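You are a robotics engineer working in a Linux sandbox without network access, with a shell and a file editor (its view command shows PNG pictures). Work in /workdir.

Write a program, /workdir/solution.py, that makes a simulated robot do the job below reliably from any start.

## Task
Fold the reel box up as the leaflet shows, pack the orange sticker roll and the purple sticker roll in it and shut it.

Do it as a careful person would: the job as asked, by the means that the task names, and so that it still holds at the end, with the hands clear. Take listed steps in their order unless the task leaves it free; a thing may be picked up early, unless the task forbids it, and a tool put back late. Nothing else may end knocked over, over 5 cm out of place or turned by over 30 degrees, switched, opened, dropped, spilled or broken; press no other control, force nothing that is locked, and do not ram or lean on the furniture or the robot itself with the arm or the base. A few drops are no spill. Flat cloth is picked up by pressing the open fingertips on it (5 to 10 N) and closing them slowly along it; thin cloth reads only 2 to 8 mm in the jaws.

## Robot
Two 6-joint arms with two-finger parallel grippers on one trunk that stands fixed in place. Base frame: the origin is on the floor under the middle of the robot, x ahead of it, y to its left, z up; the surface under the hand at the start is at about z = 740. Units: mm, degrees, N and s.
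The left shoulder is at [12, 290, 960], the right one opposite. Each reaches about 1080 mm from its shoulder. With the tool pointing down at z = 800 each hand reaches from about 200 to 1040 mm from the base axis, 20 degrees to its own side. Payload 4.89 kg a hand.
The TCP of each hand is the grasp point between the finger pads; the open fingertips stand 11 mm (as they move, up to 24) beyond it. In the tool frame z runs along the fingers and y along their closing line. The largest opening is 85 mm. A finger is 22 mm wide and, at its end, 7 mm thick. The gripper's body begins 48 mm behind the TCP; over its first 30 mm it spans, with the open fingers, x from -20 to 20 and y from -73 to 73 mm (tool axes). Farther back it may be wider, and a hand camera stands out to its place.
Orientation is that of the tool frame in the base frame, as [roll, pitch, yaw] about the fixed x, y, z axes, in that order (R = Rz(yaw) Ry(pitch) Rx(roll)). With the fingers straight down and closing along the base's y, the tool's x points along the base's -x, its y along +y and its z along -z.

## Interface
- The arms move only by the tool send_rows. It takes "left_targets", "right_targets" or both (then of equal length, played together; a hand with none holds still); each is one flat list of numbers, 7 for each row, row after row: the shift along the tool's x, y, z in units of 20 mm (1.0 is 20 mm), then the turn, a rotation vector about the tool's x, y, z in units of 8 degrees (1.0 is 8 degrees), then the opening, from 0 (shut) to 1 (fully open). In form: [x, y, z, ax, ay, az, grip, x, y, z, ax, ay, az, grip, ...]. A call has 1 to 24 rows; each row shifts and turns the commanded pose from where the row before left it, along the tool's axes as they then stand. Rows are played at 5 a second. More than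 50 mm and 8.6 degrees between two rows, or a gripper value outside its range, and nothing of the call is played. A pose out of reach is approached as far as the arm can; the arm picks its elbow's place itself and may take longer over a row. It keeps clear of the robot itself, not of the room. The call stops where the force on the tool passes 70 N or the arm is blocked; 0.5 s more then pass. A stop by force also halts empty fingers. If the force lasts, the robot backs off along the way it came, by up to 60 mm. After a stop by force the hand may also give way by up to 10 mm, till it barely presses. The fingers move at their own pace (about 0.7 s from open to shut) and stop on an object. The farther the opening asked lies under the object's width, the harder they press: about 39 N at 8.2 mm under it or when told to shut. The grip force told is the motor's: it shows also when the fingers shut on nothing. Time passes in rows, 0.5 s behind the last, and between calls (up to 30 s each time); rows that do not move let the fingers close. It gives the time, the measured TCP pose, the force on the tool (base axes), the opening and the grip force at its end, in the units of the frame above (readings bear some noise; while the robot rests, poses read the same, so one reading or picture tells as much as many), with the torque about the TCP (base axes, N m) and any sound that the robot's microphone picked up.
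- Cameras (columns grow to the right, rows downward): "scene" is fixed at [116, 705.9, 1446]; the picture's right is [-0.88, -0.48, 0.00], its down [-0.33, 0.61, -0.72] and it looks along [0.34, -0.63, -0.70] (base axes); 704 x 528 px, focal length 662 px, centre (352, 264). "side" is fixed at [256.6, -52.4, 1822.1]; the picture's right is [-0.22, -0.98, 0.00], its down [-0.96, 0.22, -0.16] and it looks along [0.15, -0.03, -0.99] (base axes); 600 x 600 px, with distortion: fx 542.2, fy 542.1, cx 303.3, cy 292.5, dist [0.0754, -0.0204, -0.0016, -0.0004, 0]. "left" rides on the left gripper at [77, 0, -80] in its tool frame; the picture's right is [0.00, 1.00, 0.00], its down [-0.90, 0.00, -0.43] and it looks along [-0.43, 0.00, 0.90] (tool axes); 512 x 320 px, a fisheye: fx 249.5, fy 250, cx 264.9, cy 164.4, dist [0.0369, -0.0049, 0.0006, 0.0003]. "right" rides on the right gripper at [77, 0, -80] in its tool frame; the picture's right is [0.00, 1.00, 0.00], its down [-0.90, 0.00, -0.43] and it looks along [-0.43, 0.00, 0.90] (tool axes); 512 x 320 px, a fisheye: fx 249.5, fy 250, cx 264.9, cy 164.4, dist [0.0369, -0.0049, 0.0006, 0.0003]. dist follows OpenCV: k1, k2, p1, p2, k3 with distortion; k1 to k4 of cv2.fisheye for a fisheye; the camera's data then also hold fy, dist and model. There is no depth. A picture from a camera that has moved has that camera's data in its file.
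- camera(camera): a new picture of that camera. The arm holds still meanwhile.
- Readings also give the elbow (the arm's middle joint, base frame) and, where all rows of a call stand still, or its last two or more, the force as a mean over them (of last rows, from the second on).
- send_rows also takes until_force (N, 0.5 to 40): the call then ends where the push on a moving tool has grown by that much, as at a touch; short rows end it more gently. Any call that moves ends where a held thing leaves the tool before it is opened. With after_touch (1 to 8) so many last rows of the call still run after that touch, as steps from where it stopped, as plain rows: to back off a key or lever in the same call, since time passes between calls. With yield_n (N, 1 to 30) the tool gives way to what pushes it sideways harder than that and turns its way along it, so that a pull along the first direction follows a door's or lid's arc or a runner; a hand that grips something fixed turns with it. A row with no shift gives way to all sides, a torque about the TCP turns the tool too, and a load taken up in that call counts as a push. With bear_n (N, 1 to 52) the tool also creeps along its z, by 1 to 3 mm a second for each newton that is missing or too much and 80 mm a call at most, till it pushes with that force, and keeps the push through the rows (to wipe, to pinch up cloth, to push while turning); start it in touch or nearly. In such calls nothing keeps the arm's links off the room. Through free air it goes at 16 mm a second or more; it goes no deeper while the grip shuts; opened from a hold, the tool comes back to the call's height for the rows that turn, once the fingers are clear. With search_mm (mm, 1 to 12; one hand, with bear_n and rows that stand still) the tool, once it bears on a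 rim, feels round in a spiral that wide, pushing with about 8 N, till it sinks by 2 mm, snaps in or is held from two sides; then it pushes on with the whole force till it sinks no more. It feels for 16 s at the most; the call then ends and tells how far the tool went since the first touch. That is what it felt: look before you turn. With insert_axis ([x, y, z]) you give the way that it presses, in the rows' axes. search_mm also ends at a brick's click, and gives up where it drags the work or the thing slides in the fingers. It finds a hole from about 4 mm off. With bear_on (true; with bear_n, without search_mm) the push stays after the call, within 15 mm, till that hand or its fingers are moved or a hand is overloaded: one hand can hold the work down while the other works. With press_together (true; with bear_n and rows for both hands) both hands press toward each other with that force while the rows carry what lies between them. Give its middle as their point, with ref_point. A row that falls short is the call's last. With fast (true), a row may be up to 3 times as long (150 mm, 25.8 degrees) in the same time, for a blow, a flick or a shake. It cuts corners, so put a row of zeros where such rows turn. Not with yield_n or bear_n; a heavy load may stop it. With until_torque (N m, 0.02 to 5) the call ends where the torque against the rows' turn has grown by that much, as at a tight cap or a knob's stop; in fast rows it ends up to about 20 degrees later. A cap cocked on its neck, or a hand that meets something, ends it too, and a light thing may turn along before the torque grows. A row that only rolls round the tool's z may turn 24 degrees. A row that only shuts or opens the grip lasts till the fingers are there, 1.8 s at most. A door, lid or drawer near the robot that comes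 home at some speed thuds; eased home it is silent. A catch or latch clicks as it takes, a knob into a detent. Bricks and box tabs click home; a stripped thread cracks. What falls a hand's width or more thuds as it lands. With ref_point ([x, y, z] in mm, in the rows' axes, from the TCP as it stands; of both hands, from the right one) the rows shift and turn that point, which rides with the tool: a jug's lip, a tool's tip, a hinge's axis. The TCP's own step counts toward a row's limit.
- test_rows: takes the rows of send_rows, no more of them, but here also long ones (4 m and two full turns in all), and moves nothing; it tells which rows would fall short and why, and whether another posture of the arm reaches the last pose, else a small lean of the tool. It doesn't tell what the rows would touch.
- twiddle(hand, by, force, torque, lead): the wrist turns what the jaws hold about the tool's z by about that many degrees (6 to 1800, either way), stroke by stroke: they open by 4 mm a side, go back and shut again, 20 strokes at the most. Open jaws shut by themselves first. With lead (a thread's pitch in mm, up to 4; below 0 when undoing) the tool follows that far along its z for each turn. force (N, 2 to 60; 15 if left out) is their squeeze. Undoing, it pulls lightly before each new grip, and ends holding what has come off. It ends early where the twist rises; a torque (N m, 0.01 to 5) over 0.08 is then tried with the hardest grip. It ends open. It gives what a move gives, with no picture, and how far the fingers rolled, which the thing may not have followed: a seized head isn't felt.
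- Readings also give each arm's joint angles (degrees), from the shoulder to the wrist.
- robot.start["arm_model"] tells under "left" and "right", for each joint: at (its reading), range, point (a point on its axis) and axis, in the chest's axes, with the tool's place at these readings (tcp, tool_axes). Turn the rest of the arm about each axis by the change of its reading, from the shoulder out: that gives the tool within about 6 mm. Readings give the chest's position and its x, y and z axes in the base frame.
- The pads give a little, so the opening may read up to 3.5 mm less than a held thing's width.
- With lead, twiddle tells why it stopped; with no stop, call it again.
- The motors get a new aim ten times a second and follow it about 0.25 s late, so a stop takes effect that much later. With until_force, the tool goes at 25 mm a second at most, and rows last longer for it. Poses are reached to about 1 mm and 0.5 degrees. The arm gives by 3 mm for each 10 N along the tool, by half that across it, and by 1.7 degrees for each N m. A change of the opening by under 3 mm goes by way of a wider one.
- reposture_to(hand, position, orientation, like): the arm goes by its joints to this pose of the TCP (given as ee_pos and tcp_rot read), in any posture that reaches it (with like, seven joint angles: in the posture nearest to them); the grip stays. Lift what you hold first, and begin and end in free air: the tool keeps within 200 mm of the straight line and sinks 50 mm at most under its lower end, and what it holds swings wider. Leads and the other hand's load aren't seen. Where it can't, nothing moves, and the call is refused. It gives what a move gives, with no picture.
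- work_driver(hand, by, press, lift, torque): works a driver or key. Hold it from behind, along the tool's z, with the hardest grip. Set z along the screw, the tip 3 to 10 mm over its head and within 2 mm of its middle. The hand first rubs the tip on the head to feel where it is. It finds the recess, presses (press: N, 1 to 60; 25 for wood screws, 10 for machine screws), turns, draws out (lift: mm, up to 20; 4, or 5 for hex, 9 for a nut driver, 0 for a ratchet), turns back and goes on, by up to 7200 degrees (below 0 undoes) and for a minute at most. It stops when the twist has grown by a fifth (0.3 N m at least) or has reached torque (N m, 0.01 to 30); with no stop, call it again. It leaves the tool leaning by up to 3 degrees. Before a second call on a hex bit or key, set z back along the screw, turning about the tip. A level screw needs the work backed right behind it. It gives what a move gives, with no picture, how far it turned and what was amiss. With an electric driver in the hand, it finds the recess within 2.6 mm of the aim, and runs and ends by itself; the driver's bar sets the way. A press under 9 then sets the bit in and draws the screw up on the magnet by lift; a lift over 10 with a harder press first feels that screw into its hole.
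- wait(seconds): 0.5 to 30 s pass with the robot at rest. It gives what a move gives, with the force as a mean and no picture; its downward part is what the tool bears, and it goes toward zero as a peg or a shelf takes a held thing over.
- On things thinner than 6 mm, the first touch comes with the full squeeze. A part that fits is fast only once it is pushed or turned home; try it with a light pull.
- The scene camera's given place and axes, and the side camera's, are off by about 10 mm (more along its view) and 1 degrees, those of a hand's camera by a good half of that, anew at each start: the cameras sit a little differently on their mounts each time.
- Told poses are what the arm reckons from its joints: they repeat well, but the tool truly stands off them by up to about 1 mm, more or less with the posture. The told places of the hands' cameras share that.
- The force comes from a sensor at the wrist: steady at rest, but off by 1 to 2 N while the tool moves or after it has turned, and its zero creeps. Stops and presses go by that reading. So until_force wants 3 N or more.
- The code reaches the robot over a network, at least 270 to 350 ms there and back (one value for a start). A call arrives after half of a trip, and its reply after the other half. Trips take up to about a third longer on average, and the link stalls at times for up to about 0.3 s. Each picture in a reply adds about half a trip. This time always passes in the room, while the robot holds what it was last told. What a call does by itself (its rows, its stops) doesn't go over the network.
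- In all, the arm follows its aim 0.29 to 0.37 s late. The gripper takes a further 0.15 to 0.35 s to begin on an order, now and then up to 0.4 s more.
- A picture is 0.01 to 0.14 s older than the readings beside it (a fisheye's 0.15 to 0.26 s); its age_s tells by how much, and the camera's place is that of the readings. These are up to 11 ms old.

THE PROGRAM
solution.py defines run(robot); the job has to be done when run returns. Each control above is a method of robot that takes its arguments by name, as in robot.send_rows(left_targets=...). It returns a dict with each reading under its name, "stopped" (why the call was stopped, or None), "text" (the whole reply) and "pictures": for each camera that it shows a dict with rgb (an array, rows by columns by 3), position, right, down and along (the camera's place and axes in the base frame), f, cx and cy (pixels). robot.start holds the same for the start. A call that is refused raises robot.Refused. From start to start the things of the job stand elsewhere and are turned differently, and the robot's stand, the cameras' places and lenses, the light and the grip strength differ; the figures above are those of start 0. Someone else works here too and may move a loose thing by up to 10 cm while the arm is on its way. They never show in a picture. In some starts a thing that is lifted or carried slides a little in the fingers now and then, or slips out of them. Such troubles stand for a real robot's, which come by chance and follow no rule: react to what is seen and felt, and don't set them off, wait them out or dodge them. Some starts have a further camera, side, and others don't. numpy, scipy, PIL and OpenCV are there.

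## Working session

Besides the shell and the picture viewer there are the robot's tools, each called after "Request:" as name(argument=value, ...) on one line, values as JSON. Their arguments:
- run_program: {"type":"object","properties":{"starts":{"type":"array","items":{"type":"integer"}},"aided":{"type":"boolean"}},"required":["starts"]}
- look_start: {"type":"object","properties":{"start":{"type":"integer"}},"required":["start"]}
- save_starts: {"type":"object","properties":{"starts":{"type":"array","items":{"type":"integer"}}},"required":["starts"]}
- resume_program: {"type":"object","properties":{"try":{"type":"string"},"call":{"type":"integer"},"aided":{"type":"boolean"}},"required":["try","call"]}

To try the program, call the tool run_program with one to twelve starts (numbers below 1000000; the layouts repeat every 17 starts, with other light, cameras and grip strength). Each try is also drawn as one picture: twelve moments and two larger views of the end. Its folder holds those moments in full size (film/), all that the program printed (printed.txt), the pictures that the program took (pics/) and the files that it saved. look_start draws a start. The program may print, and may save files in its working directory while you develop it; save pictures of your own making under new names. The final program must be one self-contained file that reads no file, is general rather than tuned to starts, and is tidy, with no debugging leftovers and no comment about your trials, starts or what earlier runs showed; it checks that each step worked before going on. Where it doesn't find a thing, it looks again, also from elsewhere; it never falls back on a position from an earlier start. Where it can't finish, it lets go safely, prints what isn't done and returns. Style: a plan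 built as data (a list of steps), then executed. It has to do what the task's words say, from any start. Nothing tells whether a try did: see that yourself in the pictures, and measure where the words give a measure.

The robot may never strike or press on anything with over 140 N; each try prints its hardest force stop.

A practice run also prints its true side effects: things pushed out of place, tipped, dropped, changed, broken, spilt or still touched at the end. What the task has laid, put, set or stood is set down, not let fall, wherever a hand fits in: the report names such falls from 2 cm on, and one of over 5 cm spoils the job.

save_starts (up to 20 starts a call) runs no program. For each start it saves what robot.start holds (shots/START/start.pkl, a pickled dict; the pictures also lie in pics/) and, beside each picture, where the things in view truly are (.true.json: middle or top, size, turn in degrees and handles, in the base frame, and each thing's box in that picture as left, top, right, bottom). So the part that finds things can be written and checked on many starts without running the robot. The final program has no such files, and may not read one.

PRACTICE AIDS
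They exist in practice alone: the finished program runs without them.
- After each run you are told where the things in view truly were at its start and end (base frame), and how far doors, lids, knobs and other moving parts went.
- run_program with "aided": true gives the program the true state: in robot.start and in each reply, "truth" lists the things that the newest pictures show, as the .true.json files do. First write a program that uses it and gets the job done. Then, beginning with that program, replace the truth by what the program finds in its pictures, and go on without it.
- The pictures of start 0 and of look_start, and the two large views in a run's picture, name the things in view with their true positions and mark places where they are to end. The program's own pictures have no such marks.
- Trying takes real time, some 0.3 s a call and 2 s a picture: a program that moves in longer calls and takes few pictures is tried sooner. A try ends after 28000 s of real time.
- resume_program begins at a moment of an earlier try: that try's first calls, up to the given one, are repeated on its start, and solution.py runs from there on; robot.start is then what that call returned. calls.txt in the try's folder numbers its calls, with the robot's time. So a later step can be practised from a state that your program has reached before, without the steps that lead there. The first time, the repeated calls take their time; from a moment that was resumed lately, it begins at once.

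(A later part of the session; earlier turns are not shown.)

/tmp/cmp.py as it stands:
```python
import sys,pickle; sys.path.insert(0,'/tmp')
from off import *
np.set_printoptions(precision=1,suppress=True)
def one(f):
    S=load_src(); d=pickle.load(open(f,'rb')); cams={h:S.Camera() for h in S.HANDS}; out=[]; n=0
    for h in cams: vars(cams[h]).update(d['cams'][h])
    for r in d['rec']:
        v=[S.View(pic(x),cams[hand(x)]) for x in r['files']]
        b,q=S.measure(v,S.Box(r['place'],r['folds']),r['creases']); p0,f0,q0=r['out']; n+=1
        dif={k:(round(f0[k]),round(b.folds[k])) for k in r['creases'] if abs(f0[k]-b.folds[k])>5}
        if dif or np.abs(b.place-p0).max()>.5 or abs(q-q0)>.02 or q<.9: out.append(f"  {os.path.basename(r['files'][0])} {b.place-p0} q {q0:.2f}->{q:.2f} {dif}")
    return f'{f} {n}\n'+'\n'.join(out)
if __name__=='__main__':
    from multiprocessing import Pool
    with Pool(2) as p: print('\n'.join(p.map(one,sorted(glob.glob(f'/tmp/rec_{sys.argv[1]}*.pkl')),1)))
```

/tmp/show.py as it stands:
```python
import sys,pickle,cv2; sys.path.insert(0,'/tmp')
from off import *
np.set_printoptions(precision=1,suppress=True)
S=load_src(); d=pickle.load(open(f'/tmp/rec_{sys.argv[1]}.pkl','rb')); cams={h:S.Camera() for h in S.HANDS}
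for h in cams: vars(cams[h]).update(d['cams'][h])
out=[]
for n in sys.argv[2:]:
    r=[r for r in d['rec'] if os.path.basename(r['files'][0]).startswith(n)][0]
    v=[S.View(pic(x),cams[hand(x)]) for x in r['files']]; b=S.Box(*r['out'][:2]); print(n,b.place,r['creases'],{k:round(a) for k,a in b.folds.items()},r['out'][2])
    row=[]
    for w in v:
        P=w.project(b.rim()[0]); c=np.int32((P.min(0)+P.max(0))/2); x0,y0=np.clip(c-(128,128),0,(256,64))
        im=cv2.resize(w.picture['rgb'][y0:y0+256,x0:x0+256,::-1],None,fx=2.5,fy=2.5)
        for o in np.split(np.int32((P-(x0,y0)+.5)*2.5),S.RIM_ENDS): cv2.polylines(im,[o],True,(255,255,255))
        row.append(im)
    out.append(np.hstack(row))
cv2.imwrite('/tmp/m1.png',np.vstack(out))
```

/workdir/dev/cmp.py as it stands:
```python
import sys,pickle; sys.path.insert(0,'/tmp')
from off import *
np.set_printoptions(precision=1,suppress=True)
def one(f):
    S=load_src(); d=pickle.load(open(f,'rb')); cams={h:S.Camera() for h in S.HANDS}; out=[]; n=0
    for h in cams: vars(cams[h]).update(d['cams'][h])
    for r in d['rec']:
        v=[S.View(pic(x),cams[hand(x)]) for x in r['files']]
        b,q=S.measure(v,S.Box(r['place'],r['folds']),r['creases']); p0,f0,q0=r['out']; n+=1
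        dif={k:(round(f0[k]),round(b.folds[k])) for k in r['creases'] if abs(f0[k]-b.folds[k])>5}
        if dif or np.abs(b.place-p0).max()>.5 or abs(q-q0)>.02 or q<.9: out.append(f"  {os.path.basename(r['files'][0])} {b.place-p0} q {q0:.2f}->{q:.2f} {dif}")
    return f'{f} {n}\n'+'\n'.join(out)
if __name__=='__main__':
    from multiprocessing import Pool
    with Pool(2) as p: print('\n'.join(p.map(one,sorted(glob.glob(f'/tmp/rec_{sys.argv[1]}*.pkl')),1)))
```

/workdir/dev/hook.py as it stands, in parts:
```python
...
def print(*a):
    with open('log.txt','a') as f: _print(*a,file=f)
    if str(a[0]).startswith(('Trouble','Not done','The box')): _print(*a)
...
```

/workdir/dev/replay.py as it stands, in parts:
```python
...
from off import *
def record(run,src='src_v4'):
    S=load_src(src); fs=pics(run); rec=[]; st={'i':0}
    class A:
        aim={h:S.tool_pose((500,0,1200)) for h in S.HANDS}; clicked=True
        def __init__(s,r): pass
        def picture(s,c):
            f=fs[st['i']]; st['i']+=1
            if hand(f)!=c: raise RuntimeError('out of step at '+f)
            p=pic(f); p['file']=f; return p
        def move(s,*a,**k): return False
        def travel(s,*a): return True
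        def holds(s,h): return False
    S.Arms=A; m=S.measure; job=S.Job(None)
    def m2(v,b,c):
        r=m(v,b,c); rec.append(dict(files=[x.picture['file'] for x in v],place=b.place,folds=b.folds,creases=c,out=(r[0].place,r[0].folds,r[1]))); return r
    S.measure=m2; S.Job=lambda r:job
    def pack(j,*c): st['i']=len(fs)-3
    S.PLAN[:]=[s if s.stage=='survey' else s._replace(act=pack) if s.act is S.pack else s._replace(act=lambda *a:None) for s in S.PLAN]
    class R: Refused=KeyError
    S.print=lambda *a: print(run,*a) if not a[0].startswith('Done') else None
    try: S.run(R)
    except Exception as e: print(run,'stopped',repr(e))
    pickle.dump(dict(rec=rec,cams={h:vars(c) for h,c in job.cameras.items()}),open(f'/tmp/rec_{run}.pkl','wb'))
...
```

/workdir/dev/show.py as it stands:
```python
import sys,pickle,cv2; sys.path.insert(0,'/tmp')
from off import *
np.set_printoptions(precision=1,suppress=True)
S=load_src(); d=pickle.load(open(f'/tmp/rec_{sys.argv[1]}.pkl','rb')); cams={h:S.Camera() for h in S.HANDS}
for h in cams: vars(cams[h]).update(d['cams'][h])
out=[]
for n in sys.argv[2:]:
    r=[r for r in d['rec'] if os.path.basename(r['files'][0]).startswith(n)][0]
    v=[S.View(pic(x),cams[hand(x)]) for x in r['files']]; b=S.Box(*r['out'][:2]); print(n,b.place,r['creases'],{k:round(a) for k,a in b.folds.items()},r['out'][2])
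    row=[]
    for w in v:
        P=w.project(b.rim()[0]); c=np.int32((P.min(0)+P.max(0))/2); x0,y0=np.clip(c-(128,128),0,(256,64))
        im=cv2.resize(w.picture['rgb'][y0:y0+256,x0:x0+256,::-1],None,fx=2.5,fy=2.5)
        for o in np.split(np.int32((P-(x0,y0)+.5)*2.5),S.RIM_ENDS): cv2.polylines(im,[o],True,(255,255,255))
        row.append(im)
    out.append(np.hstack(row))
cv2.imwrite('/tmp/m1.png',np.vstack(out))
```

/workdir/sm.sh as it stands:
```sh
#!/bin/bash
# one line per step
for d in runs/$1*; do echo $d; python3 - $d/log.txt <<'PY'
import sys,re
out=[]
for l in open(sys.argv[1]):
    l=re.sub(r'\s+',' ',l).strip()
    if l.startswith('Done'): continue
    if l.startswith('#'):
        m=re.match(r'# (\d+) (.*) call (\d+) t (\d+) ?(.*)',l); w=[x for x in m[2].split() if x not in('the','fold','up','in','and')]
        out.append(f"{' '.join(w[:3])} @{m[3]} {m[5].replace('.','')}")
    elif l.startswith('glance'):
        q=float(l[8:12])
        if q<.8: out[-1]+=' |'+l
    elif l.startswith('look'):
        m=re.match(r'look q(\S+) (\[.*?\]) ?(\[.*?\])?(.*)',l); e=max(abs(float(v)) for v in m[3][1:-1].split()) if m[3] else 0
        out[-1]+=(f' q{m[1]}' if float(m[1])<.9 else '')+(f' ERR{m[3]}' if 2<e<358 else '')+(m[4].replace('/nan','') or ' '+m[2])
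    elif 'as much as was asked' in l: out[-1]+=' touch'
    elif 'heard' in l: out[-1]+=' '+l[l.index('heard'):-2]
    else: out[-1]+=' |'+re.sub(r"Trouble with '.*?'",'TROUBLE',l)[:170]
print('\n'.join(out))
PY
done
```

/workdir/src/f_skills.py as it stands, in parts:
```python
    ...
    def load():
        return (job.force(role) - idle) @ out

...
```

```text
start 304: the program ran to its end; ended at 798 s after 374 calls; force stops 0; side effects: none; picture: runs/083_start304/film.png
truly, at the start (base frame, mm): reel box middle [427.0, 147.0, 741.0], turned -8.0 degrees; sticker roll middle [384.0, -98.0, 750.0], turned -111.0 degrees; reel box inside top [427.0, 149.0, 743.0], turned -8.0 degrees; sticker roll middle [555.0, -262.0, 750.0], turned 59.0 degrees; reel box right back ear middle [538.0, 235.0, 741.0], turned to 0.0 degrees (shut 90.0, open 0.0); reel box right side middle [524.0, 134.0, 741.0], turned to -0.0 degrees (shut 90.0, open 0.0); reel box back wall middle [441.0, 249.0, 741.0], turned to -0.0 degrees (shut 90.0, open 0.0); reel box right lid wing middle [542.0, 337.0, 741.0], turned to 0.0 degrees (shut 90.0, open 0.0); reel box lid middle [454.0, 346.0, 741.0], turned to 0.0 degrees (shut 90.0, open 0.0); reel box right front ear middle [509.0, 30.0, 741.0], turned to -0.0 degrees (shut 90.0, open 0.0); reel box front wall middle [412.0, 45.0, 741.0], turned to -0.0 degrees (shut 90.0, open 0.0); reel box left back ear middle [344.0, 262.0, 741.0], turned to 0.0 degrees (shut 90.0, open 0.0); reel box left side middle [329.0, 161.0, 741.0], turned to -0.0 degrees (shut 90.0, open 0.0); reel box wall top middle [409.0, 18.0, 741.0], turned to -0.0 degrees (shut 90.0, open 0.0); reel box left lid wing middle [368.0, 362.0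, 741.0], turned to 0.0 degrees (shut 90.0, open 0.0); reel box inner wall middle [405.0, -9.0, 741.0], turned to 0.0 degrees (shut 90.0, open 0.0)
truly, at the end (base frame, mm): reel box middle [459.0, 139.0, 741.0], turned -8.0 degrees; sticker roll middle [488.0, 147.0, 753.0], turned -119.0 degrees; reel box inside top [459.0, 140.0, 743.0], turned -8.0 degrees; sticker roll middle [430.0, 131.0, 753.0], turned 51.0 degrees; reel box wall top middle [448.0, 64.0, 790.0], turned to 87.7 degrees (shut 90.0, open 0.0); reel box lid middle [460.0, 146.0, 789.0], turned to 93.2 degrees (shut 90.0, open 0.0); reel box lid flap middle [449.0, 72.0, 768.0], turned to 86.5 degrees (shut 90.0, open 0.0); reel box front wall middle [448.0, 60.0, 766.0], turned to 89.4 degrees (shut 90.0, open 0.0); reel box inner wall middle [449.0, 67.0, 766.0], turned to 91.4 degrees (shut 90.0, open 0.0); reel box left front ear middle [404.0, 70.0, 765.0], turned to 89.6 degrees (shut 90.0, open 0.0); reel box right front ear middle [492.0, 57.0, 765.0], turned to 89.6 degrees (shut 90.0, open 0.0); reel box left lid wing middle [392.0, 153.0, 770.0], turned to 95.6 degrees (shut 90.0, open 0.0); reel box back wall middle [470.0, 218.0, 766.0], turned to 87.4 degrees (shut 90.0, open 0.0); reel box left side middle [386.0, 149.0, 766.0], turned to 91.5 degrees (shut 90.0, open 0.0); reel box right side middle [531.0, 128.0, 766.0], turned to 91.6 degrees (shut 90.0, open 0.0); reel box left back ear middle [424.0, 221.0, 765.0], turned to 89.5 degrees (shut 90.0, open 0.0)
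truly, parts that move: reel box right back ear turns from 90 (shut) to 0 (open) degrees: 0 at the start, -73.7 to 156.8 on the way, 89.5 at the end; reel box right side turns from 90 (shut) to 0 (open) degrees: -0 at the start, -0 to 159.3 on the way, 91.6 at the end; reel box back wall turns from 90 (shut) to 0 (open) degrees: -0 at the start, -0.1 to 90.5 on the way, 87.4 at the end; reel box right lid wing turns from 90 (shut) to 0 (open) degrees: 0 at the start, 0 to 161.7 on the way, 95.8 at the end; reel box lid turns from 90 (shut) to 0 (open) degrees: 0 at the start, -3 to 93.2 on the way, 93.2 at the end; reel box right front ear turns from 90 (shut) to 0 (open) degrees: -0 at the start, -73.7 to 157.9 on the way, 89.6 at the end; reel box front wall turns from 90 (shut) to 0 (open) degrees: -0 at the start, -0.6 to 90.8 on the way, 89.4 at the end; reel box left back ear turns from 90 (shut) to 0 (open) degrees: 0 at the start, -74.5 to 157.4 on the way, 89.5 at the end
The box is folded, packed and shut.

start 305: the program ran to its end; ended at 832 s after 371 calls; force stops 0; side effects: none; picture: runs/083_start305/film.png
truly, at the start (base frame, mm): reel box middle [402.0, 170.0, 741.0], turned -25.0 degrees; sticker roll middle [304.0, -164.0, 750.0], turned 114.0 degrees; reel box inside top [403.0, 172.0, 743.0], turned -25.0 degrees; sticker roll middle [474.0, -121.0, 750.0], turned -122.0 degrees; reel box right lid wing middle [567.0, 319.0, 741.0], turned to 0.0 degrees (shut 90.0, open 0.0); leaflet middle [696.0, 169.0, 873.0], turned -105.0 degrees; reel box lid middle [485.0, 353.0, 741.0], turned to 0.0 degrees (shut 90.0, open 0.0); reel box lid flap middle [524.0, 438.0, 741.0], turned to 0.0 degrees (shut 90.0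, open 0.0); reel box right back ear middle [534.0, 223.0, 741.0], turned to 0.0 degrees (shut 90.0, open 0.0); reel box back wall middle [445.0, 264.0, 741.0], turned to -0.0 degrees (shut 90.0, open 0.0); reel box left lid wing middle [407.0, 392.0, 741.0], turned to 0.0 degrees (shut 90.0, open 0.0); reel box right front ear middle [447.0, 34.0, 741.0], turned to -0.0 degrees (shut 90.0, open 0.0); reel box right side middle [491.0, 129.0, 741.0], turned to -0.0 degrees (shut 90.0, open 0.0); reel box left back ear middle [355.0, 304.0, 741.0], turned to 0.0 degrees (shut 90.0, open 0.0); reel box left side middle [312.0, 211.0, 741.0], turned to -0.0 degrees (shut 90.0, open 0.0); reel box inner wall middle [336.0, 26.0, 741.0], turned to 0.0 degrees (shut 90.0, open 0.0)
truly, at the end (base frame, mm): reel box middle [410.0, 98.0, 741.0], turned 5.0 degrees; sticker roll middle [436.0, 115.0, 753.0], turned 119.0 degrees; reel box inside top [410.0, 100.0, 743.0], turned 5.0 degrees; sticker roll middle [384.0, 84.0, 753.0], turned -117.0 degrees; reel box wall top middle [417.0, 23.0, 790.0], turned to 87.6 degrees (shut 90.0, open 0.0); reel box lid middle [409.0, 105.0, 788.0], turned to 93.3 degrees (shut 90.0, open 0.0); reel box lid flap middle [416.0, 31.0, 768.0], turned to 86.4 degrees (shut 90.0, open 0.0); reel box front wall middle [417.0, 19.0, 766.0], turned to 89.4 degrees (shut 90.0, open 0.0); reel box inner wall middle [416.0, 26.0, 766.0], turned to 91.5 degrees (shut 90.0, open 0.0); reel box left front ear middle [373.0, 19.0, 765.0], turned to 89.6 degrees (shut 90.0, open 0.0); reel box right front ear middle [461.0, 27.0, 765.0], turned to 89.6 degrees (shut 90.0, open 0.0); reel box left lid wing middle [342.0, 96.0, 770.0], turned to 95.3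 degrees (shut 90.0, open 0.0); reel box right lid wing middle [477.0, 109.0, 770.0], turned to 95.0 degrees (shut 90.0, open 0.0); reel box back wall middle [403.0, 178.0, 766.0], turned to 87.4 degrees (shut 90.0, open 0.0); reel box left side middle [337.0, 92.0, 766.0], turned to 91.5 degrees (shut 90.0, open 0.0); reel box right side middle [483.0, 105.0, 766.0], turned to 91.5 degrees (shut 90.0, open 0.0)
truly, parts that move: reel box right lid wing turns from 90 (shut) to 0 (open) degrees: 0 at the start, 0 to 160.1 on the way, 95 at the end; reel box lid turns from 90 (shut) to 0 (open) degrees: 0 at the start, -4.2 to 93.3 on the way, 93.3 at the end; reel box lid flap turns from 90 (shut) to 0 (open) degrees: 0 at the start, 0 to 100.1 on the way, 86.4 at the end; reel box right back ear turns from 90 (shut) to 0 (open) degrees: 0 at the start, -74.6 to 156.8 on the way, 89.5 at the end; reel box back wall turns from 90 (shut) to 0 (open) degrees: -0 at the start, -0.1 to 90.5 on the way, 87.4 at the end; reel box left lid wing turns from 90 (shut) to 0 (open) degrees: 0 at the start, -1.7 to 160.6 on the way, 95.3 at the end; reel box right front ear turns from 90 (shut) to 0 (open) degrees: -0 at the start, -74.6 to 158.9 on the way, 89.6 at the end; reel box right side turns from 90 (shut) to 0 (open) degrees: -0 at the start, -0 to 159.6 on the way, 91.5 at the end
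The box is folded, packed and shut.

start 308: the program ran to its end; ended at 817 s after 371 calls; force stops 0; side effects: none; picture: runs/083_start308/film.png
truly, at the start (base frame, mm): reel box middle [645.0, 143.0, 741.0], turned 30.0 degrees; sticker roll middle [795.0, -82.0, 750.0], turned -159.0 degrees; reel box inside top [644.0, 144.0, 743.0], turned 30.0 degrees; sticker roll middle [866.0, -169.0, 750.0], turned 114.0 degrees; reel box back wall middle [593.0, 232.0, 741.0], turned to -0.0 degrees (shut 90.0, open 0.0); reel box lid middle [544.0, 317.0, 741.0], turned to -0.0 degrees (shut 90.0, open 0.0); reel box left lid wing middle [466.0, 275.0, 741.0], turned to 0.0 degrees (shut 90.0, open 0.0); reel box left back ear middle [508.0, 182.0, 741.0], turned to 0.0 degrees (shut 90.0, open 0.0); reel box right lid wing middle [618.0, 364.0, 741.0], turned to 0.0 degrees (shut 90.0, open 0.0); reel box right back ear middle [678.0, 281.0, 741.0], turned to 0.0 degrees (shut 90.0, open 0.0); reel box lid flap middle [497.0, 398.0, 741.0], turned to 0.0 degrees (shut 90.0, open 0.0); reel box left side middle [560.0, 93.0, 741.0], turned to -0.0 degrees (shut 90.0, open 0.0); reel box right side middle [729.0, 192.0, 741.0], turned to -0.0 degrees (shut 90.0, open 0.0); reel box front wall middle [696.0, 53.0, 741.0], turned to -0.0 degrees (shut 90.0, open 0.0); reel box left front ear middle [612.0, 3.0, 741.0], turned to -0.0 degrees (shut 90.0, open 0.0); reel box wall top middle [710.0, 30.0, 741.0], turned to -0.0 degrees (shut 90.0, open 0.0)
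truly, at the end (base frame, mm): reel box middle [599.0, 85.0, 741.0], turned 19.0 degrees; sticker roll middle [621.0, 105.0, 753.0], turned -140.0 degrees; reel box inside top [599.0, 86.0, 743.0], turned 19.0 degrees; sticker roll middle [579.0, 64.0, 753.0], turned 132.0 degrees; reel box wall top middle [625.0, 13.0, 790.0], turned to 87.0 degrees (shut 90.0, open 0.0); reel box lid flap middle [622.0, 21.0, 769.0], turned to 86.7 degrees (shut 90.0, open 0.0); reel box lid middle [597.0, 91.0, 789.0], turned to 92.9 degrees (shut 90.0, open 0.0); reel box front wall middle [626.0, 10.0, 766.0], turned to 89.4 degrees (shut 90.0, open 0.0); reel box inner wall middle [623.0, 17.0, 766.0], turned to 92.2 degrees (shut 90.0, open 0.0); reel box right front ear middle [666.0, 28.0, 765.0], turned to 89.6 degrees (shut 90.0, open 0.0); reel box left front ear middle [583.0, -2.0, 765.0], turned to 89.6 degrees (shut 90.0, open 0.0); reel box right lid wing middle [662.0, 111.0, 771.0], turned to 95.3 degrees (shut 90.0, open 0.0); reel box left lid wing middle [534.0, 66.0, 771.0], turned to 96.8 degrees (shut 90.0, open 0.0); reel box back wall middle [572.0, 160.0, 766.0], turned to 87.4 degrees (shut 90.0, open 0.0); reel box right side middle [668.0, 109.0, 766.0], turned to 91.5 degrees (shut 90.0, open 0.0); reel box left side middle [530.0, 60.0, 766.0], turned to 91.5 degrees (shut 90.0, open 0.0)
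truly, parts that move: reel box back wall turns from 90 (shut) to 0 (open) degrees: -0 at the start, -0.7 to 90.6 on the way, 87.4 at the end; reel box lid turns from 90 (shut) to 0 (open) degrees: -0 at the start, -6.3 to 92.9 on the way, 92.9 at the end; reel box left lid wing turns from 90 (shut) to 0 (open) degrees: 0 at the start, 0 to 163.1 on the way, 96.8 at the end; reel box left back ear turns from 90 (shut) to 0 (open) degrees: 0 at the start, -72.8 to 156.3 on the way, 89.5 at the end; reel box right lid wing turns from 90 (shut) to 0 (open) degrees: 0 at the start, -2.9 to 160.5 on the way, 95.3 at the end; reel box right back ear turns from 90 (shut) to 0 (open) degrees: 0 at the start, -73.8 to 158.8 on the way, 89.5 at the end; reel box lid flap turns from 90 (shut) to 0 (open) degrees: 0 at the start, 0 to 101.4 on the way, 86.7 at the end; reel box left side turns from 90 (shut) to 0 (open) degrees: -0 at the start, -0.1 to 159 on the way, 91.5 at the end
The box is folded, packed and shut.

start 310: the program ran to its end; ended at 854 s after 384 calls; force stops 0; side effects: none; picture: runs/083_start310/film.png
truly, at the start (base frame, mm): reel box middle [730.0, 169.0, 741.0], turned -62.0 degrees; sticker roll middle [498.0, -54.0, 750.0], turned 141.0 degrees; reel box inside top [731.0, 170.0, 743.0], turned -62.0 degrees; sticker roll middle [636.0, -109.0, 750.0], turned 105.0 degrees; reel box left front ear middle [591.0, 205.0, 741.0], turned to -0.0 degrees (shut 90.0, open 0.0); reel box left side middle [683.0, 256.0, 741.0], turned to -0.0 degrees (shut 90.0, open 0.0); reel box wall top middle [615.0, 107.0, 741.0], turned to -0.0 degrees (shut 90.0, open 0.0); reel box front wall middle [639.0, 120.0, 741.0],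 turned to -0.0 degrees (shut 90.0, open 0.0); reel box inner wall middle [591.0, 94.0, 741.0], turned to 0.0 degrees (shut 90.0, open 0.0); reel box left back ear middle [773.0, 304.0, 741.0], turned to 0.0 degrees (shut 90.0, open 0.0); reel box right front ear middle [684.0, 33.0, 741.0], turned to -0.0 degrees (shut 90.0, open 0.0); reel box back wall middle [821.0, 218.0, 741.0], turned to -0.0 degrees (shut 90.0, open 0.0); reel box right side middle [777.0, 83.0, 741.0], turned to -0.0 degrees (shut 90.0, open 0.0)
truly, at the end (base frame, mm): reel box middle [650.0, 129.0, 741.0], turned -28.0 degrees; sticker roll middle [680.0, 130.0, 753.0], turned 113.0 degrees; reel box inside top [650.0, 131.0, 743.0], turned -28.0 degrees; sticker roll middle [618.0, 133.0, 753.0], turned 78.0 degrees; reel box wall top middle [614.0, 62.0, 790.0], turned to 87.5 degrees (shut 90.0, open 0.0); reel box lid middle [653.0, 136.0, 788.0], turned to 93.4 degrees (shut 90.0, open 0.0); reel box lid flap middle [618.0, 70.0, 768.0], turned to 86.3 degrees (shut 90.0, open 0.0); reel box front wall middle [612.0, 59.0, 766.0], turned to 89.4 degrees (shut 90.0, open 0.0); reel box inner wall middle [616.0, 66.0, 766.0], turned to 91.6 degrees (shut 90.0, open 0.0); reel box left front ear middle [575.0, 83.0, 765.0], turned to 89.6 degrees (shut 90.0, open 0.0); reel box right front ear middle [653.0, 42.0, 765.0], turned to 89.6 degrees (shut 90.0, open 0.0); reel box left lid wing middle [592.0, 165.0, 770.0], turned to 95.7 degrees (shut 90.0, open 0.0); reel box right lid wing middle [711.0, 102.0, 770.0], turned to 96.1 degrees (shut 90.0, open 0.0); reel box back wall middle [687.0, 200.0, 766.0], turned to 87.5 degrees (shut 90.0, open 0.0); reel box left side middle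 [585.0, 164.0, 766.0], turned to 91.5 degrees (shut 90.0, open 0.0); reel box right side middle [714.0, 95.0, 766.0], turned to 91.5 degrees (shut 90.0, open 0.0)
truly, parts that move: reel box left front ear turns from 90 (shut) to 0 (open) degrees: -0 at the start, -72.9 to 159.3 on the way, 89.6 at the end; reel box left side turns from 90 (shut) to 0 (open) degrees: -0 at the start, -0 to 159 on the way, 91.5 at the end; reel box wall top turns from 90 (shut) to 0 (open) degrees: -0 at the start, -0.3 to 98.5 on the way, 87.5 at the end; reel box front wall turns from 90 (shut) to 0 (open) degrees: -0 at the start, -0 to 90.9 on the way, 89.4 at the end; reel box inner wall turns from 90 (shut) to 0 (open) degrees: 0 at the start, 0 to 109.4 on the way, 91.6 at the end; reel box left back ear turns from 90 (shut) to 0 (open) degrees: 0 at the start, -72.9 to 157.7 on the way, 89.5 at the end; reel box right front ear turns from 90 (shut) to 0 (open) degrees: -0 at the start, -72.3 to 156.5 on the way, 89.6 at the end; reel box back wall turns from 90 (shut) to 0 (open) degrees: -0 at the start, -0.9 to 90.5 on the way, 87.5 at the end
The box is folded, packed and shut.

start 312: the program ran to its end; ended at 827 s after 368 calls; force stops 0; side effects: none; picture: runs/083_start312/film.png
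truly, at the start (base frame, mm): reel box middle [727.0, 91.0, 741.0], turned -169.0 degrees; sticker roll middle [533.0, 25.0, 750.0], turned 76.0 degrees; reel box inside top [727.0, 90.0, 743.0], turned -169.0 degrees; sticker roll middle [595.0, -106.0, 750.0], turned 57.0 degrees; reel box right lid wing middle [678.0, -126.0, 741.0], turned to 0.0 degrees (shut 90.0, open 0.0); reel box inner wall middle [698.0, 246.0, 741.0], turned to 0.0 degrees (shut 90.0, open 0.0); reel box wall top middle [703.0, 220.0, 741.0], turned to -0.0 degrees (shut 90.0, open 0.0); reel box right back ear middle [650.0, -28.0, 741.0], turned to 0.0 degrees (shut 90.0, open 0.0); reel box right front ear middle [611.0, 177.0, 741.0], turned to -0.0 degrees (shut 90.0, open 0.0); reel box front wall middle [708.0, 193.0, 741.0], turned to -0.0 degrees (shut 90.0, open 0.0); reel box lid middle [764.0, -106.0, 741.0], turned to 0.0 degrees (shut 90.0, open 0.0); reel box left front ear middle [804.0, 213.0, 741.0], turned to -0.0 degrees (shut 90.0, open 0.0); reel box lid flap middle [781.0, -198.0, 741.0], turned to 0.0 degrees (shut 90.0, open 0.0); reel box right side middle [630.0, 73.0, 741.0], turned to -0.0 degrees (shut 90.0, open 0.0); reel box back wall middle [746.0, -10.0, 741.0], turned to -0.0 degrees (shut 90.0, open 0.0); reel box left side middle [823.0, 110.0, 741.0], turned to -0.0 degrees (shut 90.0, open 0.0)
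truly, at the end (base frame, mm): reel box middle [721.0, 76.0, 741.0], turned -160.0 degrees; sticker roll middle [553.0, -45.0, 750.0], turned 85.0 degrees; reel box inside top [722.0, 74.0, 743.0], turned -160.0 degrees; sticker roll middle [595.0, -106.0, 750.0], turned 57.0 degrees; reel box lid flap middle [804.0, -153.0, 871.0], turned to 51.3 degrees (shut 90.0, open 0.0); reel box right lid wing middle [716.0, -109.0, 827.0], turned to 96.2 degrees (shut 90.0, open 0.0); reel box left lid wing middle [843.0, -63.0, 827.0], turned to 96.1 degrees (shut 90.0, open 0.0); reel box lid middle [782.0, -93.0, 810.0], turned to -0.9 degrees (shut 90.0, open 0.0); reel box wall top middle [695.0, 147.0, 790.0], turned to 85.7 degrees (shut 90.0, open 0.0); reel box inner wall middle [696.0, 144.0, 766.0], turned to 93.4 degrees (shut 90.0, open 0.0); reel box front wall middle [694.0, 150.0, 766.0], turned to 89.4 degrees (shut 90.0, open 0.0); reel box right side middle [652.0, 51.0, 766.0], turned to 91.5 degrees (shut 90.0, open 0.0); reel box left side middle [790.0, 101.0, 766.0], turned to 91.5 degrees (shut 90.0, open 0.0); reel box right front ear middle [654.0, 132.0, 765.0], turned to 89.6 degrees (shut 90.0, open 0.0); reel box left front ear middle [737.0, 162.0, 765.0], turned to 89.6 degrees (shut 90.0, open 0.0); reel box right back ear middle [703.0, -11.0, 765.0], turned to 89.6 degrees (shut 90.0, open 0.0)
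truly, parts that move: reel box right lid wing turns from 90 (shut) to 0 (open) degrees: 0 at the start, 0 to 161.8 on the way, 96.2 at the end; reel box inner wall turns from 90 (shut) to 0 (open) degrees: 0 at the start, 0 to 108.8 on the way, 93.4 at the end; reel box wall top turns from 90 (shut) to 0 (open) degrees: -0 at the start, -0.3 to 98.5 on the way, 85.7 at the end; reel box right back ear turns from 90 (shut) to 0 (open) degrees: 0 at the start, -72.4 to 155.9 on the way, 89.6 at the end; reel box right front ear turns from 90 (shut) to 0 (open) degrees: -0 at the start, -72.5 to 157.7 on the way, 89.6 at the end; reel box front wall turns from 90 (shut) to 0 (open) degrees: -0 at the start, -0.8 to 91 on the way, 89.4 at the end; reel box lid turns from 90 (shut) to 0 (open) degrees: 0 at the start, -2.4 to 5.7 on the way, -0.9 at the end; reel box left front ear turns from 90 (shut) to 0 (open) degrees: -0 at the start, -72.5 to 159.9 on the way, 89.6 at the end
Trouble with 'fold in the flap': the flap stands at 101 degrees
Trouble with 'fold in the flap': the fingers have missed the flap
Trouble with 'fold in the flap': the flap stands at 104 degrees
Trouble with 'fold in the flap': the fingers have missed the flap
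Trouble with 'fold in the flap': the fingers have missed the flap
Not done: fold in the flap; pack the orange roll; pack the purple roll; see that both rolls lie well in the box; shut the lid

start 314: the program ran to its end; ended at 892 s after 408 calls; force stops 0; side effects: none; picture: runs/083_start314/film.png
truly, at the start (base frame, mm): reel box middle [511.0, 233.0, 741.0], turned -12.0 degrees; sticker roll middle [359.0, 5.0, 750.0], turned -58.0 degrees; reel box inside top [511.0, 235.0, 743.0], turned -12.0 degrees; sticker roll middle [681.0, -52.0, 750.0], turned -68.0 degrees; reel box right lid wing middle [640.0, 414.0, 741.0], turned to 0.0 degrees (shut 90.0, open 0.0); reel box lid middle [553.0, 430.0, 741.0], turned to 0.0 degrees (shut 90.0, open 0.0); reel box lid flap middle [573.0, 521.0, 741.0], turned to 0.0 degrees (shut 90.0, open 0.0); reel box right back ear middle [628.0, 313.0, 741.0], turned to 0.0 degrees (shut 90.0, open 0.0); reel box back wall middle [533.0, 334.0, 741.0], turned to -0.0 degrees (shut 90.0, open 0.0); reel box left lid wing middle [468.0, 451.0, 741.0], turned to 0.0 degrees (shut 90.0, open 0.0); leaflet middle [806.0, 226.0, 873.0], turned -75.0 degrees; reel box left back ear middle [437.0, 354.0, 741.0], turned to 0.0 degrees (shut 90.0, open 0.0); reel box right side middle [607.0, 212.0, 741.0], turned to -0.0 degrees (shut 90.0, open 0.0); reel box right front ear middle [585.0, 110.0, 741.0], turned to -0.0 degrees (shut 90.0, open 0.0); reel box left side middle [415.0, 254.0, 741.0], turned to -0.0 degrees (shut 90.0, open 0.0); reel box inner wall middle [478.0, 79.0, 741.0], turned to 0.0 degrees (shut 90.0, open 0.0)
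truly, at the end (base frame, mm): reel box middle [473.0, 204.0, 741.0], turned 1.0 degrees; sticker roll middle [501.0, 218.0, 753.0], turned -57.0 degrees; reel box inside top [473.0, 205.0, 743.0], turned 1.0 degrees; sticker roll middle [447.0, 191.0, 753.0], turned -68.0 degrees; reel box wall top middle [474.0, 128.0, 790.0], turned to 85.5 degrees (shut 90.0, open 0.0); reel box lid flap middle [474.0, 136.0, 769.0], turned to 86.5 degrees (shut 90.0, open 0.0); reel box lid middle [473.0, 211.0, 789.0], turned to 93.1 degrees (shut 90.0, open 0.0); reel box inner wall middle [474.0, 131.0, 766.0], turned to 93.7 degrees (shut 90.0, open 0.0); reel box front wall middle [474.0, 124.0, 766.0], turned to 89.4 degrees (shut 90.0, open 0.0); reel box left front ear middle [430.0, 127.0, 765.0], turned to 89.6 degrees (shut 90.0, open 0.0); reel box right front ear middle [518.0, 128.0, 765.0], turned to 89.6 degrees (shut 90.0, open 0.0); reel box left lid wing middle [406.0, 207.0, 770.0], turned to 95.9 degrees (shut 90.0, open 0.0); reel box right lid wing middle [541.0, 209.0, 770.0], turned to 93.9 degrees (shut 90.0, open 0.0); reel box back wall middle [472.0, 284.0, 766.0], turned to 87.4 degrees (shut 90.0, open 0.0); reel box left side middle [400.0, 203.0, 766.0], turned to 91.3 degrees (shut 90.0, open 0.0); reel box right side middle [547.0, 205.0, 766.0], turned to 91.6 degrees (shut 90.0, open 0.0)
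truly, parts that move: reel box right lid wing turns from 90 (shut) to 0 (open) degrees: 0 at the start, 0 to 158.3 on the way, 93.9 at the end; reel box lid turns from 90 (shut) to 0 (open) degrees: 0 at the start, -3.4 to 93.1 on the way, 93.1 at the end; reel box lid flap turns from 90 (shut) to 0 (open) degrees: 0 at the start, 0 to 100.4 on the way, 86.5 at the end; reel box right back ear turns from 90 (shut) to 0 (open) degrees: 0 at the start, -73 to 157.5 on the way, 89.5 at the end; reel box back wall turns from 90 (shut) to 0 (open) degrees: -0 at the start, -0.1 to 90.5 on the way, 87.4 at the end; reel box left lid wing turns from 90 (shut) to 0 (open) degrees: 0 at the start, -1.1 to 161.8 on the way, 95.9 at the end; reel box left back ear turns from 90 (shut) to 0 (open) degrees: 0 at the start, -74.4 to 158.8 on the way, 89.5 at the end; reel box right side turns from 90 (shut) to 0 (open) degrees: -0 at the start, -0 to 159.1 on the way, 91.6 at the end
Trouble with 'roll the inner wall over and click its tabs in': the wall top stands at 45 degrees
The box is folded, packed and shut.

start 301: the program ran to its end; ended at 851 s after 388 calls; force stops 0; side effects: none; picture: runs/083_start301/film.png
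truly, at the start (base frame, mm): reel box middle [433.0, 136.0, 741.0], turned -18.0 degrees; sticker roll middle [263.0, -63.0, 750.0], turned -144.0 degrees; reel box inside top [434.0, 138.0, 743.0], turned -18.0 degrees; sticker roll middle [387.0, -102.0, 750.0], turned 81.0 degrees; leaflet middle [713.0, 0.0, 873.0], turned -88.0 degrees; reel box lid flap middle [525.0, 416.0, 741.0], turned to 0.0 degrees (shut 90.0, open 0.0); reel box right lid wing middle [580.0, 303.0, 741.0], turned to 0.0 degrees (shut 90.0, open 0.0); reel box right front ear middle [493.0, 6.0, 741.0], turned to -0.0 degrees (shut 90.0, open 0.0); reel box lid middle [496.0, 327.0, 741.0], turned to 0.0 degrees (shut 90.0, open 0.0); reel box right back ear middle [558.0, 203.0, 741.0], turned to 0.0 degrees (shut 90.0, open 0.0); reel box left lid wing middle [413.0, 358.0, 741.0], turned to 0.0 degrees (shut 90.0, open 0.0); reel box inner wall middle [384.0, -14.0, 741.0], turned to 0.0 degrees (shut 90.0, open 0.0); reel box right side middle [526.0, 105.0, 741.0], turned to -0.0 degrees (shut 90.0, open 0.0); reel box wall top middle [392.0, 12.0, 741.0], turned to -0.0 degrees (shut 90.0, open 0.0); reel box back wall middle [465.0, 234.0, 741.0], turned to -0.0 degrees (shut 90.0, open 0.0); reel box front wall middle [401.0, 38.0, 741.0], turned to -0.0 degrees (shut 90.0, open 0.0)
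truly, at the end (base frame, mm): reel box middle [448.0, 137.0, 741.0], turned 13.0 degrees; sticker roll middle [472.0, 156.0, 753.0], turned -131.0 degrees; reel box inside top [447.0, 138.0, 743.0], turned 13.0 degrees; sticker roll middle [424.0, 118.0, 753.0], turned 94.0 degrees; reel box wall top middle [464.0, 63.0, 790.0], turned to 87.1 degrees (shut 90.0, open 0.0); reel box lid middle [446.0, 144.0, 788.0], turned to 93.7 degrees (shut 90.0, open 0.0); reel box lid flap middle [463.0, 71.0, 767.0], turned to 86.0 degrees (shut 90.0, open 0.0); reel box front wall middle [465.0, 59.0, 766.0], turned to 89.4 degrees (shut 90.0, open 0.0); reel box inner wall middle [464.0, 66.0, 766.0], turned to 92.0 degrees (shut 90.0, open 0.0); reel box left front ear middle [421.0, 53.0, 765.0], turned to 89.6 degrees (shut 90.0, open 0.0); reel box right front ear middle [507.0, 72.0, 765.0], turned to 89.6 degrees (shut 90.0, open 0.0); reel box left lid wing middle [380.0, 126.0, 770.0], turned to 94.9 degrees (shut 90.0, open 0.0); reel box right lid wing middle [513.0, 156.0, 770.0], turned to 95.5 degrees (shut 90.0, open 0.0); reel box back wall middle [430.0, 215.0, 766.0], turned to 87.5 degrees (shut 90.0, open 0.0); reel box left side middle [376.0, 120.0, 766.0], turned to 91.5 degrees (shut 90.0, open 0.0); reel box right side middle [519.0, 153.0, 766.0], turned to 91.5 degrees (shut 90.0, open 0.0)
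truly, parts that move: reel box lid flap turns from 90 (shut) to 0 (open) degrees: 0 at the start, 0 to 101.2 on the way, 86 at the end; reel box right lid wing turns from 90 (shut) to 0 (open) degrees: 0 at the start, -0.2 to 161 on the way, 95.5 at the end; reel box right front ear turns from 90 (shut) to 0 (open) degrees: -0 at the start, -73.6 to 157.8 on the way, 89.6 at the end; reel box lid turns from 90 (shut) to 0 (open) degrees: 0 at the start, -2.4 to 93.7 on the way, 93.7 at the end; reel box right back ear turns from 90 (shut) to 0 (open) degrees: 0 at the start, -73.5 to 157.8 on the way, 89.5 at the end; reel box left lid wing turns from 90 (shut) to 0 (open) degrees: 0 at the start, 0 to 159.9 on the way, 94.9 at the end; reel box inner wall turns from 90 (shut) to 0 (open) degrees: 0 at the start, 0 to 108.7 on the way, 92 at the end; reel box right side turns from 90 (shut) to 0 (open) degrees: -0 at the start, -0 to 159.2 on the way, 91.5 at the end
The box is folded, packed and shut.
```

```bash
cd /workdir && ./sm.sh 083 | grep -E "^runs|\||ERR| q0" | cut -c1-420; echo; sed -n '/fold in the flap call/,$p' runs/083_start312/log.txt | cut -c1-200 | head -30; ls runs/083_start312/pics | grep png | tail -32 | tr '\n' ' '
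```

```text
runs/083_start301
far back ear @112 [-24] |slide lid 76 [437.8 135.5 -17.6] -> [437.8 135.5 12.4] [438.1 135.8 12.5] fbe=94/91 fs=87/86
far wing @255 [-5] |slide lid 73 [443.8 140.5 17.8] -> [443.8 140.5 12.8] [443.7 140.4 12.9] fw=96/96 bw=42/40 l=-4/-0
pack orange roll @323  |roll orange [-224. -156.3] |roll orange [-224.4 -156.4] touch |roll orange [27.3 10.2] [445.7 140.5 13.1]
pack purple roll @344  |roll purple [-111.6 -223. ] |roll purple [-112.2 -222.6] touch |roll purple [-26.1 -12.4] [445.7 140.6 13.1]
shut lid @365 [32] bw=87/88 l=88/94 f=89/86 |The box is folded, packed and shut.
runs/083_start302
near side @45 [-18] |slide lid 71 [349.5 150.6 -12. ] -> [399.5 90.6 -12. ] [399.8 90.1 -11.6] ns=96/95 nfe=-43/-43 nbe=-44/-43
pack orange roll @304  |roll orange [ 43.4 -300.9] |roll orange [ 43. -300.6] touch |roll orange [28.2 12.6] [410.4 92.3 -18.1]
pack purple roll @325  |roll purple [300.3 -60.8] |roll purple [299.3 -61. ] touch |roll purple [-25.9 -9.9] [410.4 92.4 -18.1]
shut lid @346 [88] bw=88/87 l=87/93 f=88/87 |The box is folded, packed and shut.
runs/083_start303
far side @21 [7] |roll purple jumped [ 479.1 -150.3] [ 482.6 -129.4] fs=95/95 ffe=-41/-41 fbe=-42/-41
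near side @46 [-28] |slide lid 71 [408. 242. -14.2] -> [428. 112. 0.8] [427.1 112.6 0.9] ns=96/95 nfe=-43/-43 nbe=-43/-43
far wing @272 [-17] |slide lid 73 [436.8 114.7 -6. ] -> [416.8 114.7 -1. ] [415.8 115. -1.2] fw=96/96 bw=43/40 l=-5/-1
pack orange roll @322  |roll orange [-157.1 -314.2] |roll orange [-157.7 -314.1] touch |roll orange [27.9 10.3] [415.9 114.5 -1.6]
pack purple roll @343  |roll purple [ 71.4 -262.5] |roll purple [ 71. -262.3] touch |roll purple [-27.8 -11.6] [415.8 114.4 -1.6]
shut lid @364 [99] bw=88/87 l=88/93 f=89/87 |The box is folded, packed and shut.
runs/083_start304
front wall @165 [5] |roll purple jumped [ 557.1 -262.1] [ 554.7 -233.3] fw=51/51 wt=29/41 iw=16/2
near wing @253 [-10] |slide lid 73 [425.3 153.7 -16.4] -> [445.3 143.7 -11.4] [445.7 144.1 -11.5] nw=96/96 bw=42/40 l=-3/-0
pack orange roll @303  |roll orange [ -38.9 -246.1] |roll orange [ -38.8 -246.5] touch |roll orange [29.3 12.4] [458.2 141.1 -8.3]
pack purple roll @324  |roll purple [ 154.7 -384.4] |roll purple [ 154.9 -384.6] |roll purple [ 153.9 -384.6] touch |roll purple [-27.9 -11.8] [458.1 141. -8.3]
shut lid @351 [116] bw=88/87 l=88/93 f=89/86 |The box is folded, packed and shut.
runs/083_start305
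far back ear @109 [-6] |slide lid 75 [406.4 170.3 -24.3] -> [396.4 100.3 5.7] [397. 100.6 5.4] fbe=92/90 fs=87/87
pack orange roll @306  |roll orange [-128.5 -255.1] |roll orange [-129.1 -254.7] touch |roll orange [27.6 11.2] [408.6 102.5 5.4]
pack purple roll @327  |roll purple [ 44.5 -228.2] |roll purple [ 43.8 -227.8] touch |roll purple [-27.3 -10.4] [408.7 102.3 5.3]
shut lid @348 [39] |glance q0.79 [-0.6 0.6 -0.3] bw=88/87 l=87/93 f=89/86 |The box is folded, packed and shut.
runs/083_start308
far front ear @111 [-17] |slide lid 76 [647.7 144.4 29.9] -> [587.7 84.4 14.9] [588.6 84. 14.9] ffe=90/90 fs=85/84
pack orange roll @306  |roll orange [ 128.9 -225.5] |roll orange [ 128.6 -225.3] |roll orange [28.8 12.6] [598.1 86.8 20. ]
pack purple roll @327  |roll purple [ 164.8 -332.3] |roll purple [ 164.5 -331.9] touch |roll purple [-26.2 -10.7] [598. 86.8 20. ]
shut lid @348 [106] bw=87/87 l=88/93 f=89/87 |The box is folded, packed and shut.
runs/083_start310
far front ear @97 [-41] |slide lid 77 [733. 169.1 -61.3] -> [643. 129.1 -26.3] [642.7 128.9 -26.1] ffe=88/90 fs=86/85
front wall @179 [7] |roll orange jumped [498.7 -54.1] [541.2 -81.8] fw=52/51 wt=29/42 iw=16/2
roll inner wall @192 [128] |TEXT 200 436.3 ['stopped in row 7 (right hand): the held thing left the tool; the commanded pose is now the measured one'] heard: click, click fw=88/89 wt=90/88 iw=90/92
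stand back wall @233 [-15] |slide lid 73 [648.1 130.7 -32.8] -> [648.1 130.7 -27.8] [648.2 131.4 -27.8] bw=40/39 l=-1/-0 f=12/12
pack orange roll @319  |roll orange [ 3.5 -243.4] |roll orange [ 3.3 -243.5] touch |roll orange [25.7 11.5] [650.1 131.4 -28.1]
pack purple roll @340  |roll purple [ 101.3 -218.4] |roll purple [ 100.7 -218.2] touch |roll purple [-28.5 -11.2] [650.1 131.4 -28.1]
shut lid @361 [43] bw=87/88 l=88/93 f=88/86 |The box is folded, packed and shut.
runs/083_start312
near side @46 [18] |roll orange jumped [534.5 24.2] [553.7 -45. ] ns=95/94 nfe=-41/-41 nbe=-41/-41
far back ear @111 [-14] |slide front 76 [ 730.8 91.6 -169.6] -> [ 710.8 71.6 -169.6] [ 710.7 72.4 -169.8] fbe=86/89 fs=85/84
flap @290 [55] f=101/54 bw=44/39 l=-6/0 |TROUBLE: the flap stands at 101 degrees f=104/54 bw=44/39 l=-6/0
flap @311 [55] |TROUBLE: the fingers have missed the flap |TEXT 319 715.0 ['left hand out of reach, approached as far as the arm can: row 5 (row 5: the arm would meet the other arm; short by 32.0 mm and 0.0 degrees)'] f=44/52 bw=43/38 l=-7/-0
flap @325 [54] f=104/55 bw=44/37 l=-9/-0 |TROUBLE: the flap stands at 104 degrees f=108/55 bw=45/37 l=-10/-0
flap @346 [52] |TROUBLE: the fingers have missed the flap |TEXT 354 794.8 ['left hand out of reach, approached as far as the arm can: row 5 (row 5: the arm would meet the other arm; short by 7.0 mm and 0.0 degrees)'] f=108/53 bw=45/36 l=-12/-1
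flap @360 [50] |TROUBLE: the fingers have missed the flap |TEXT 368 827.1 ['left hand out of reach, approached as far as the arm can: row 7 (row 7: the arm would meet the other arm; short by 31.0 mm and 0.0 degrees)'] |Not done: fold in the flap; pack the orange roll; pack the purple roll; see that both rolls lie well in the box; shut the lid
runs/083_start314
near side @46 [40] |slide lid 71 [511.2 232.3 -12.2] -> [481.2 202.3 2.8] [482.3 202.5 2.6] ns=95/95 nfe=-42/-42 nbe=-43/-42
roll inner wall @194 [148] heard: click, click fw=88/89 wt=45/85 iw=81/94 |TROUBLE: the wall top stands at 45 degrees fw=88/89 wt=46/85 iw=73/94
far wing @293 [-17] |slide lid 73 [496. 205.5 -3.6] -> [476. 205.5 1.4] [475.9 205.3 1.7] fw=94/94 bw=41/39 l=-4/-1
pack orange roll @343  |roll orange [-116.2 -200.4] |roll orange [-116.1 -199.8] touch |roll orange [27.6 10.3] [472.6 205.1 0.5]
pack purple roll @364  |roll purple [ 205.7 -260. ] |roll purple [ 204.7 -259.8] touch |roll purple [-25.5 -12.5] [472.6 205.1 0.5]
shut lid @385 [116] bw=87/87 l=87/93 f=89/86 |The box is folded, packed and shut.
runs/083_start316
far front ear @98 [-82] |slide lid 75 [395.1 135.9 26.2] -> [435.1 135.9 11.2] [434.5 135.1 11.3] ffe=92/93 fs=87/87
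lift back wall @212 [24] |TEXT 223 482.1 ['stopped in row 4 (left hand): the force on the tool passed its limit at 70 N (the readings are from after the stop); the commanded pose is now the measur |TROUBLE: stopped in row 4 (left hand): the force on the tool passed its limit at 70 N (the readings are from after the stop); the commanded pose is now the measured one bw=1/0 l=-1/-0
pack orange roll @320  |roll orange [ -85.2 -252.1] |roll orange [ -85.3 -252.4] touch |roll orange [27.1 11.5] [445.1 141.8 12.8]
pack purple roll @341  |roll purple [ 51.9 -233. ] |roll purple [ 51.1 -232.4] touch |roll purple [-26.9 -11.6] [445.1 141.6 12.8]
shut lid @362 [34] bw=88/87 l=88/93 f=89/87 |The box is folded, packed and shut.

# 16 fold in the flap call 290 t 646 [55.]
  glance q0.94 [-1.7 -1.8  0.1]
  look q0.99 [ 718.9   75.4 -161.1] [-0.1  0.4 -0.1] f=101/54 bw=44/39 l=-6/0
Trouble with 'fold in the flap': the flap stands at 101 degrees
  look q0.99 [ 719.1   75.2 -161.1] [ 0.1  0.2 -0.1] f=104/54 bw=44/39 l=-6/0
# 16 fold in the flap call 311 t 691 [55.]
  glance q0.93 [-1.8 -2.3  0.1]
Trouble with 'fold in the flap': the fingers have missed the flap
   TEXT 319 715.0 ['left hand out of reach, approached as far as the arm can: row 5 (row 5: the arm would meet the other arm; short by 32.0 mm and 0.0 degrees)']
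  look q0.99 [ 719.4   75.3 -160.9] [0.4 0.3 0.1] f=44/52 bw=43/38 l=-7/-0
# 16 fold in the flap call 325 t 724 [54.]
  glance q0.96 [-1.6 -2.3  0.1]
  look q0.99 [ 719.8   75.6 -160.7] [-0.2 -0.4  0.3] f=104/55 bw=44/37 l=-9/-0
Trouble with 'fold in the flap': the flap stands at 104 degrees
  look q0.99 [ 720.    75.5 -160.7] [-0.  -0.5  0.3] f=108/55 bw=45/37 l=-10/-0
# 16 fold in the flap call 346 t 771 [52.]
  glance q0.96 [-1.2 -1.8  0.6]
Trouble with 'fold in the flap': the fingers have missed the flap
   TEXT 354 794.8 ['left hand out of reach, approached as far as the arm can: row 5 (row 5: the arm would meet the other arm; short by 7.0 mm and 0.0 degrees)']
  look q0.99 [ 720.5   75.9 -160.5] [ 0.5 -0.1 -0.5] f=108/53 bw=45/36 l=-12/-1
# 16 fold in the flap call 360 t 803 [50.]
  glance q0.95 [-1.3 -1.6  0.6]
Trouble with 'fold in the flap': the fingers have missed the flap
   TEXT 368 827.1 ['left hand out of reach, approached as far as the arm can: row 7 (row 7: the arm would meet the other arm; short by 31.0 mm and 0.0 degrees)']
Not done: fold in the flap; pack the orange roll; pack the purple roll; see that both rolls lie well in the box; shut the lid
236_left.png 252_left.png 253_right.png 256_right.png 277_left.png 278_right.png 281_right.png 296_left.png 297_right.png 300_right.png 316_left.png 317_right.png 320_right.png 335_left.png 336_right.png 339_right.png 353_left.png 354_right.png 357_left.png 358_right.png 361_right.png 372_left.png 373_right.png 376_right.png 390_left.png 391_right.png 394_left.png 395_right.png 398_right.png 409_left.png 410_right.png 413_right.png 
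```

```bash
cd /workdir && rm -rf src_v5 && cp -r src src_v5 && sed -i "s/src='src_v4'/src=os.environ.get('SRC','src')/" dev/replay.py && sed -i "s#sys.path.insert(0,'/tmp')#sys.path.insert(0,'/workdir/dev')#" dev/replay.py dev/show.py dev/cmp.py && export OMP_NUM_THREADS=1 OPENBLAS_NUM_THREADS=1; SRC=src_v5 python3 dev/replay.py 083 | grep -v "is folded"; python3 - <<'E'
import pickle,os
d=pickle.load(open('/tmp/rec_083_start314.pkl','rb'))
for r in d['rec'][9:16]: print(os.path.basename(r['files'][0]),r['out'][0].round(),{k:round(r['out'][1][k]) for k in r['creases']},round(r['out'][2],2))
E
python3 dev/show.py 083_start312 335
```

```text
216_left.png [485. 202.  -1.] {'front wall': 26} 0.99
231_left.png [486. 203.  -1.] {'front wall': 51, 'wall top': 28, 'inner wall': 14} 0.99
251_left.png [487. 203.  -1.] {'front wall': 88, 'wall top': 45, 'inner wall': 81} 0.99
255_left.png [487. 203.  -1.] {'front wall': 88, 'wall top': 46, 'inner wall': 73} 0.99
275_left.png [488. 204.  -1.] {'front wall': 87, 'wall top': 90, 'inner wall': 90} 0.99
299_left.png [490. 205.  -5.] {'back wall': 20, 'lid': -3} 0.99
318_left.png [491. 206.  -5.] {'back wall': 40, 'lid': -1, 'flap': 9} 0.99
335 [ 717.8   75.7 -161.1] ['near wing', 'back wall', 'lid'] {'base': 0, 'front wall': 89, 'wall top': 91, 'inner wall': 90, 'back wall': 44, 'lid': -5, 'flap': 9, 'far side': 92, 'far front ear': 96, 'far back ear': 86, 'far wing': 97, 'near side': 92, 'near front ear': 94, 'near back ear': 88, 'near wing': 97} 0.9885844748858448
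```

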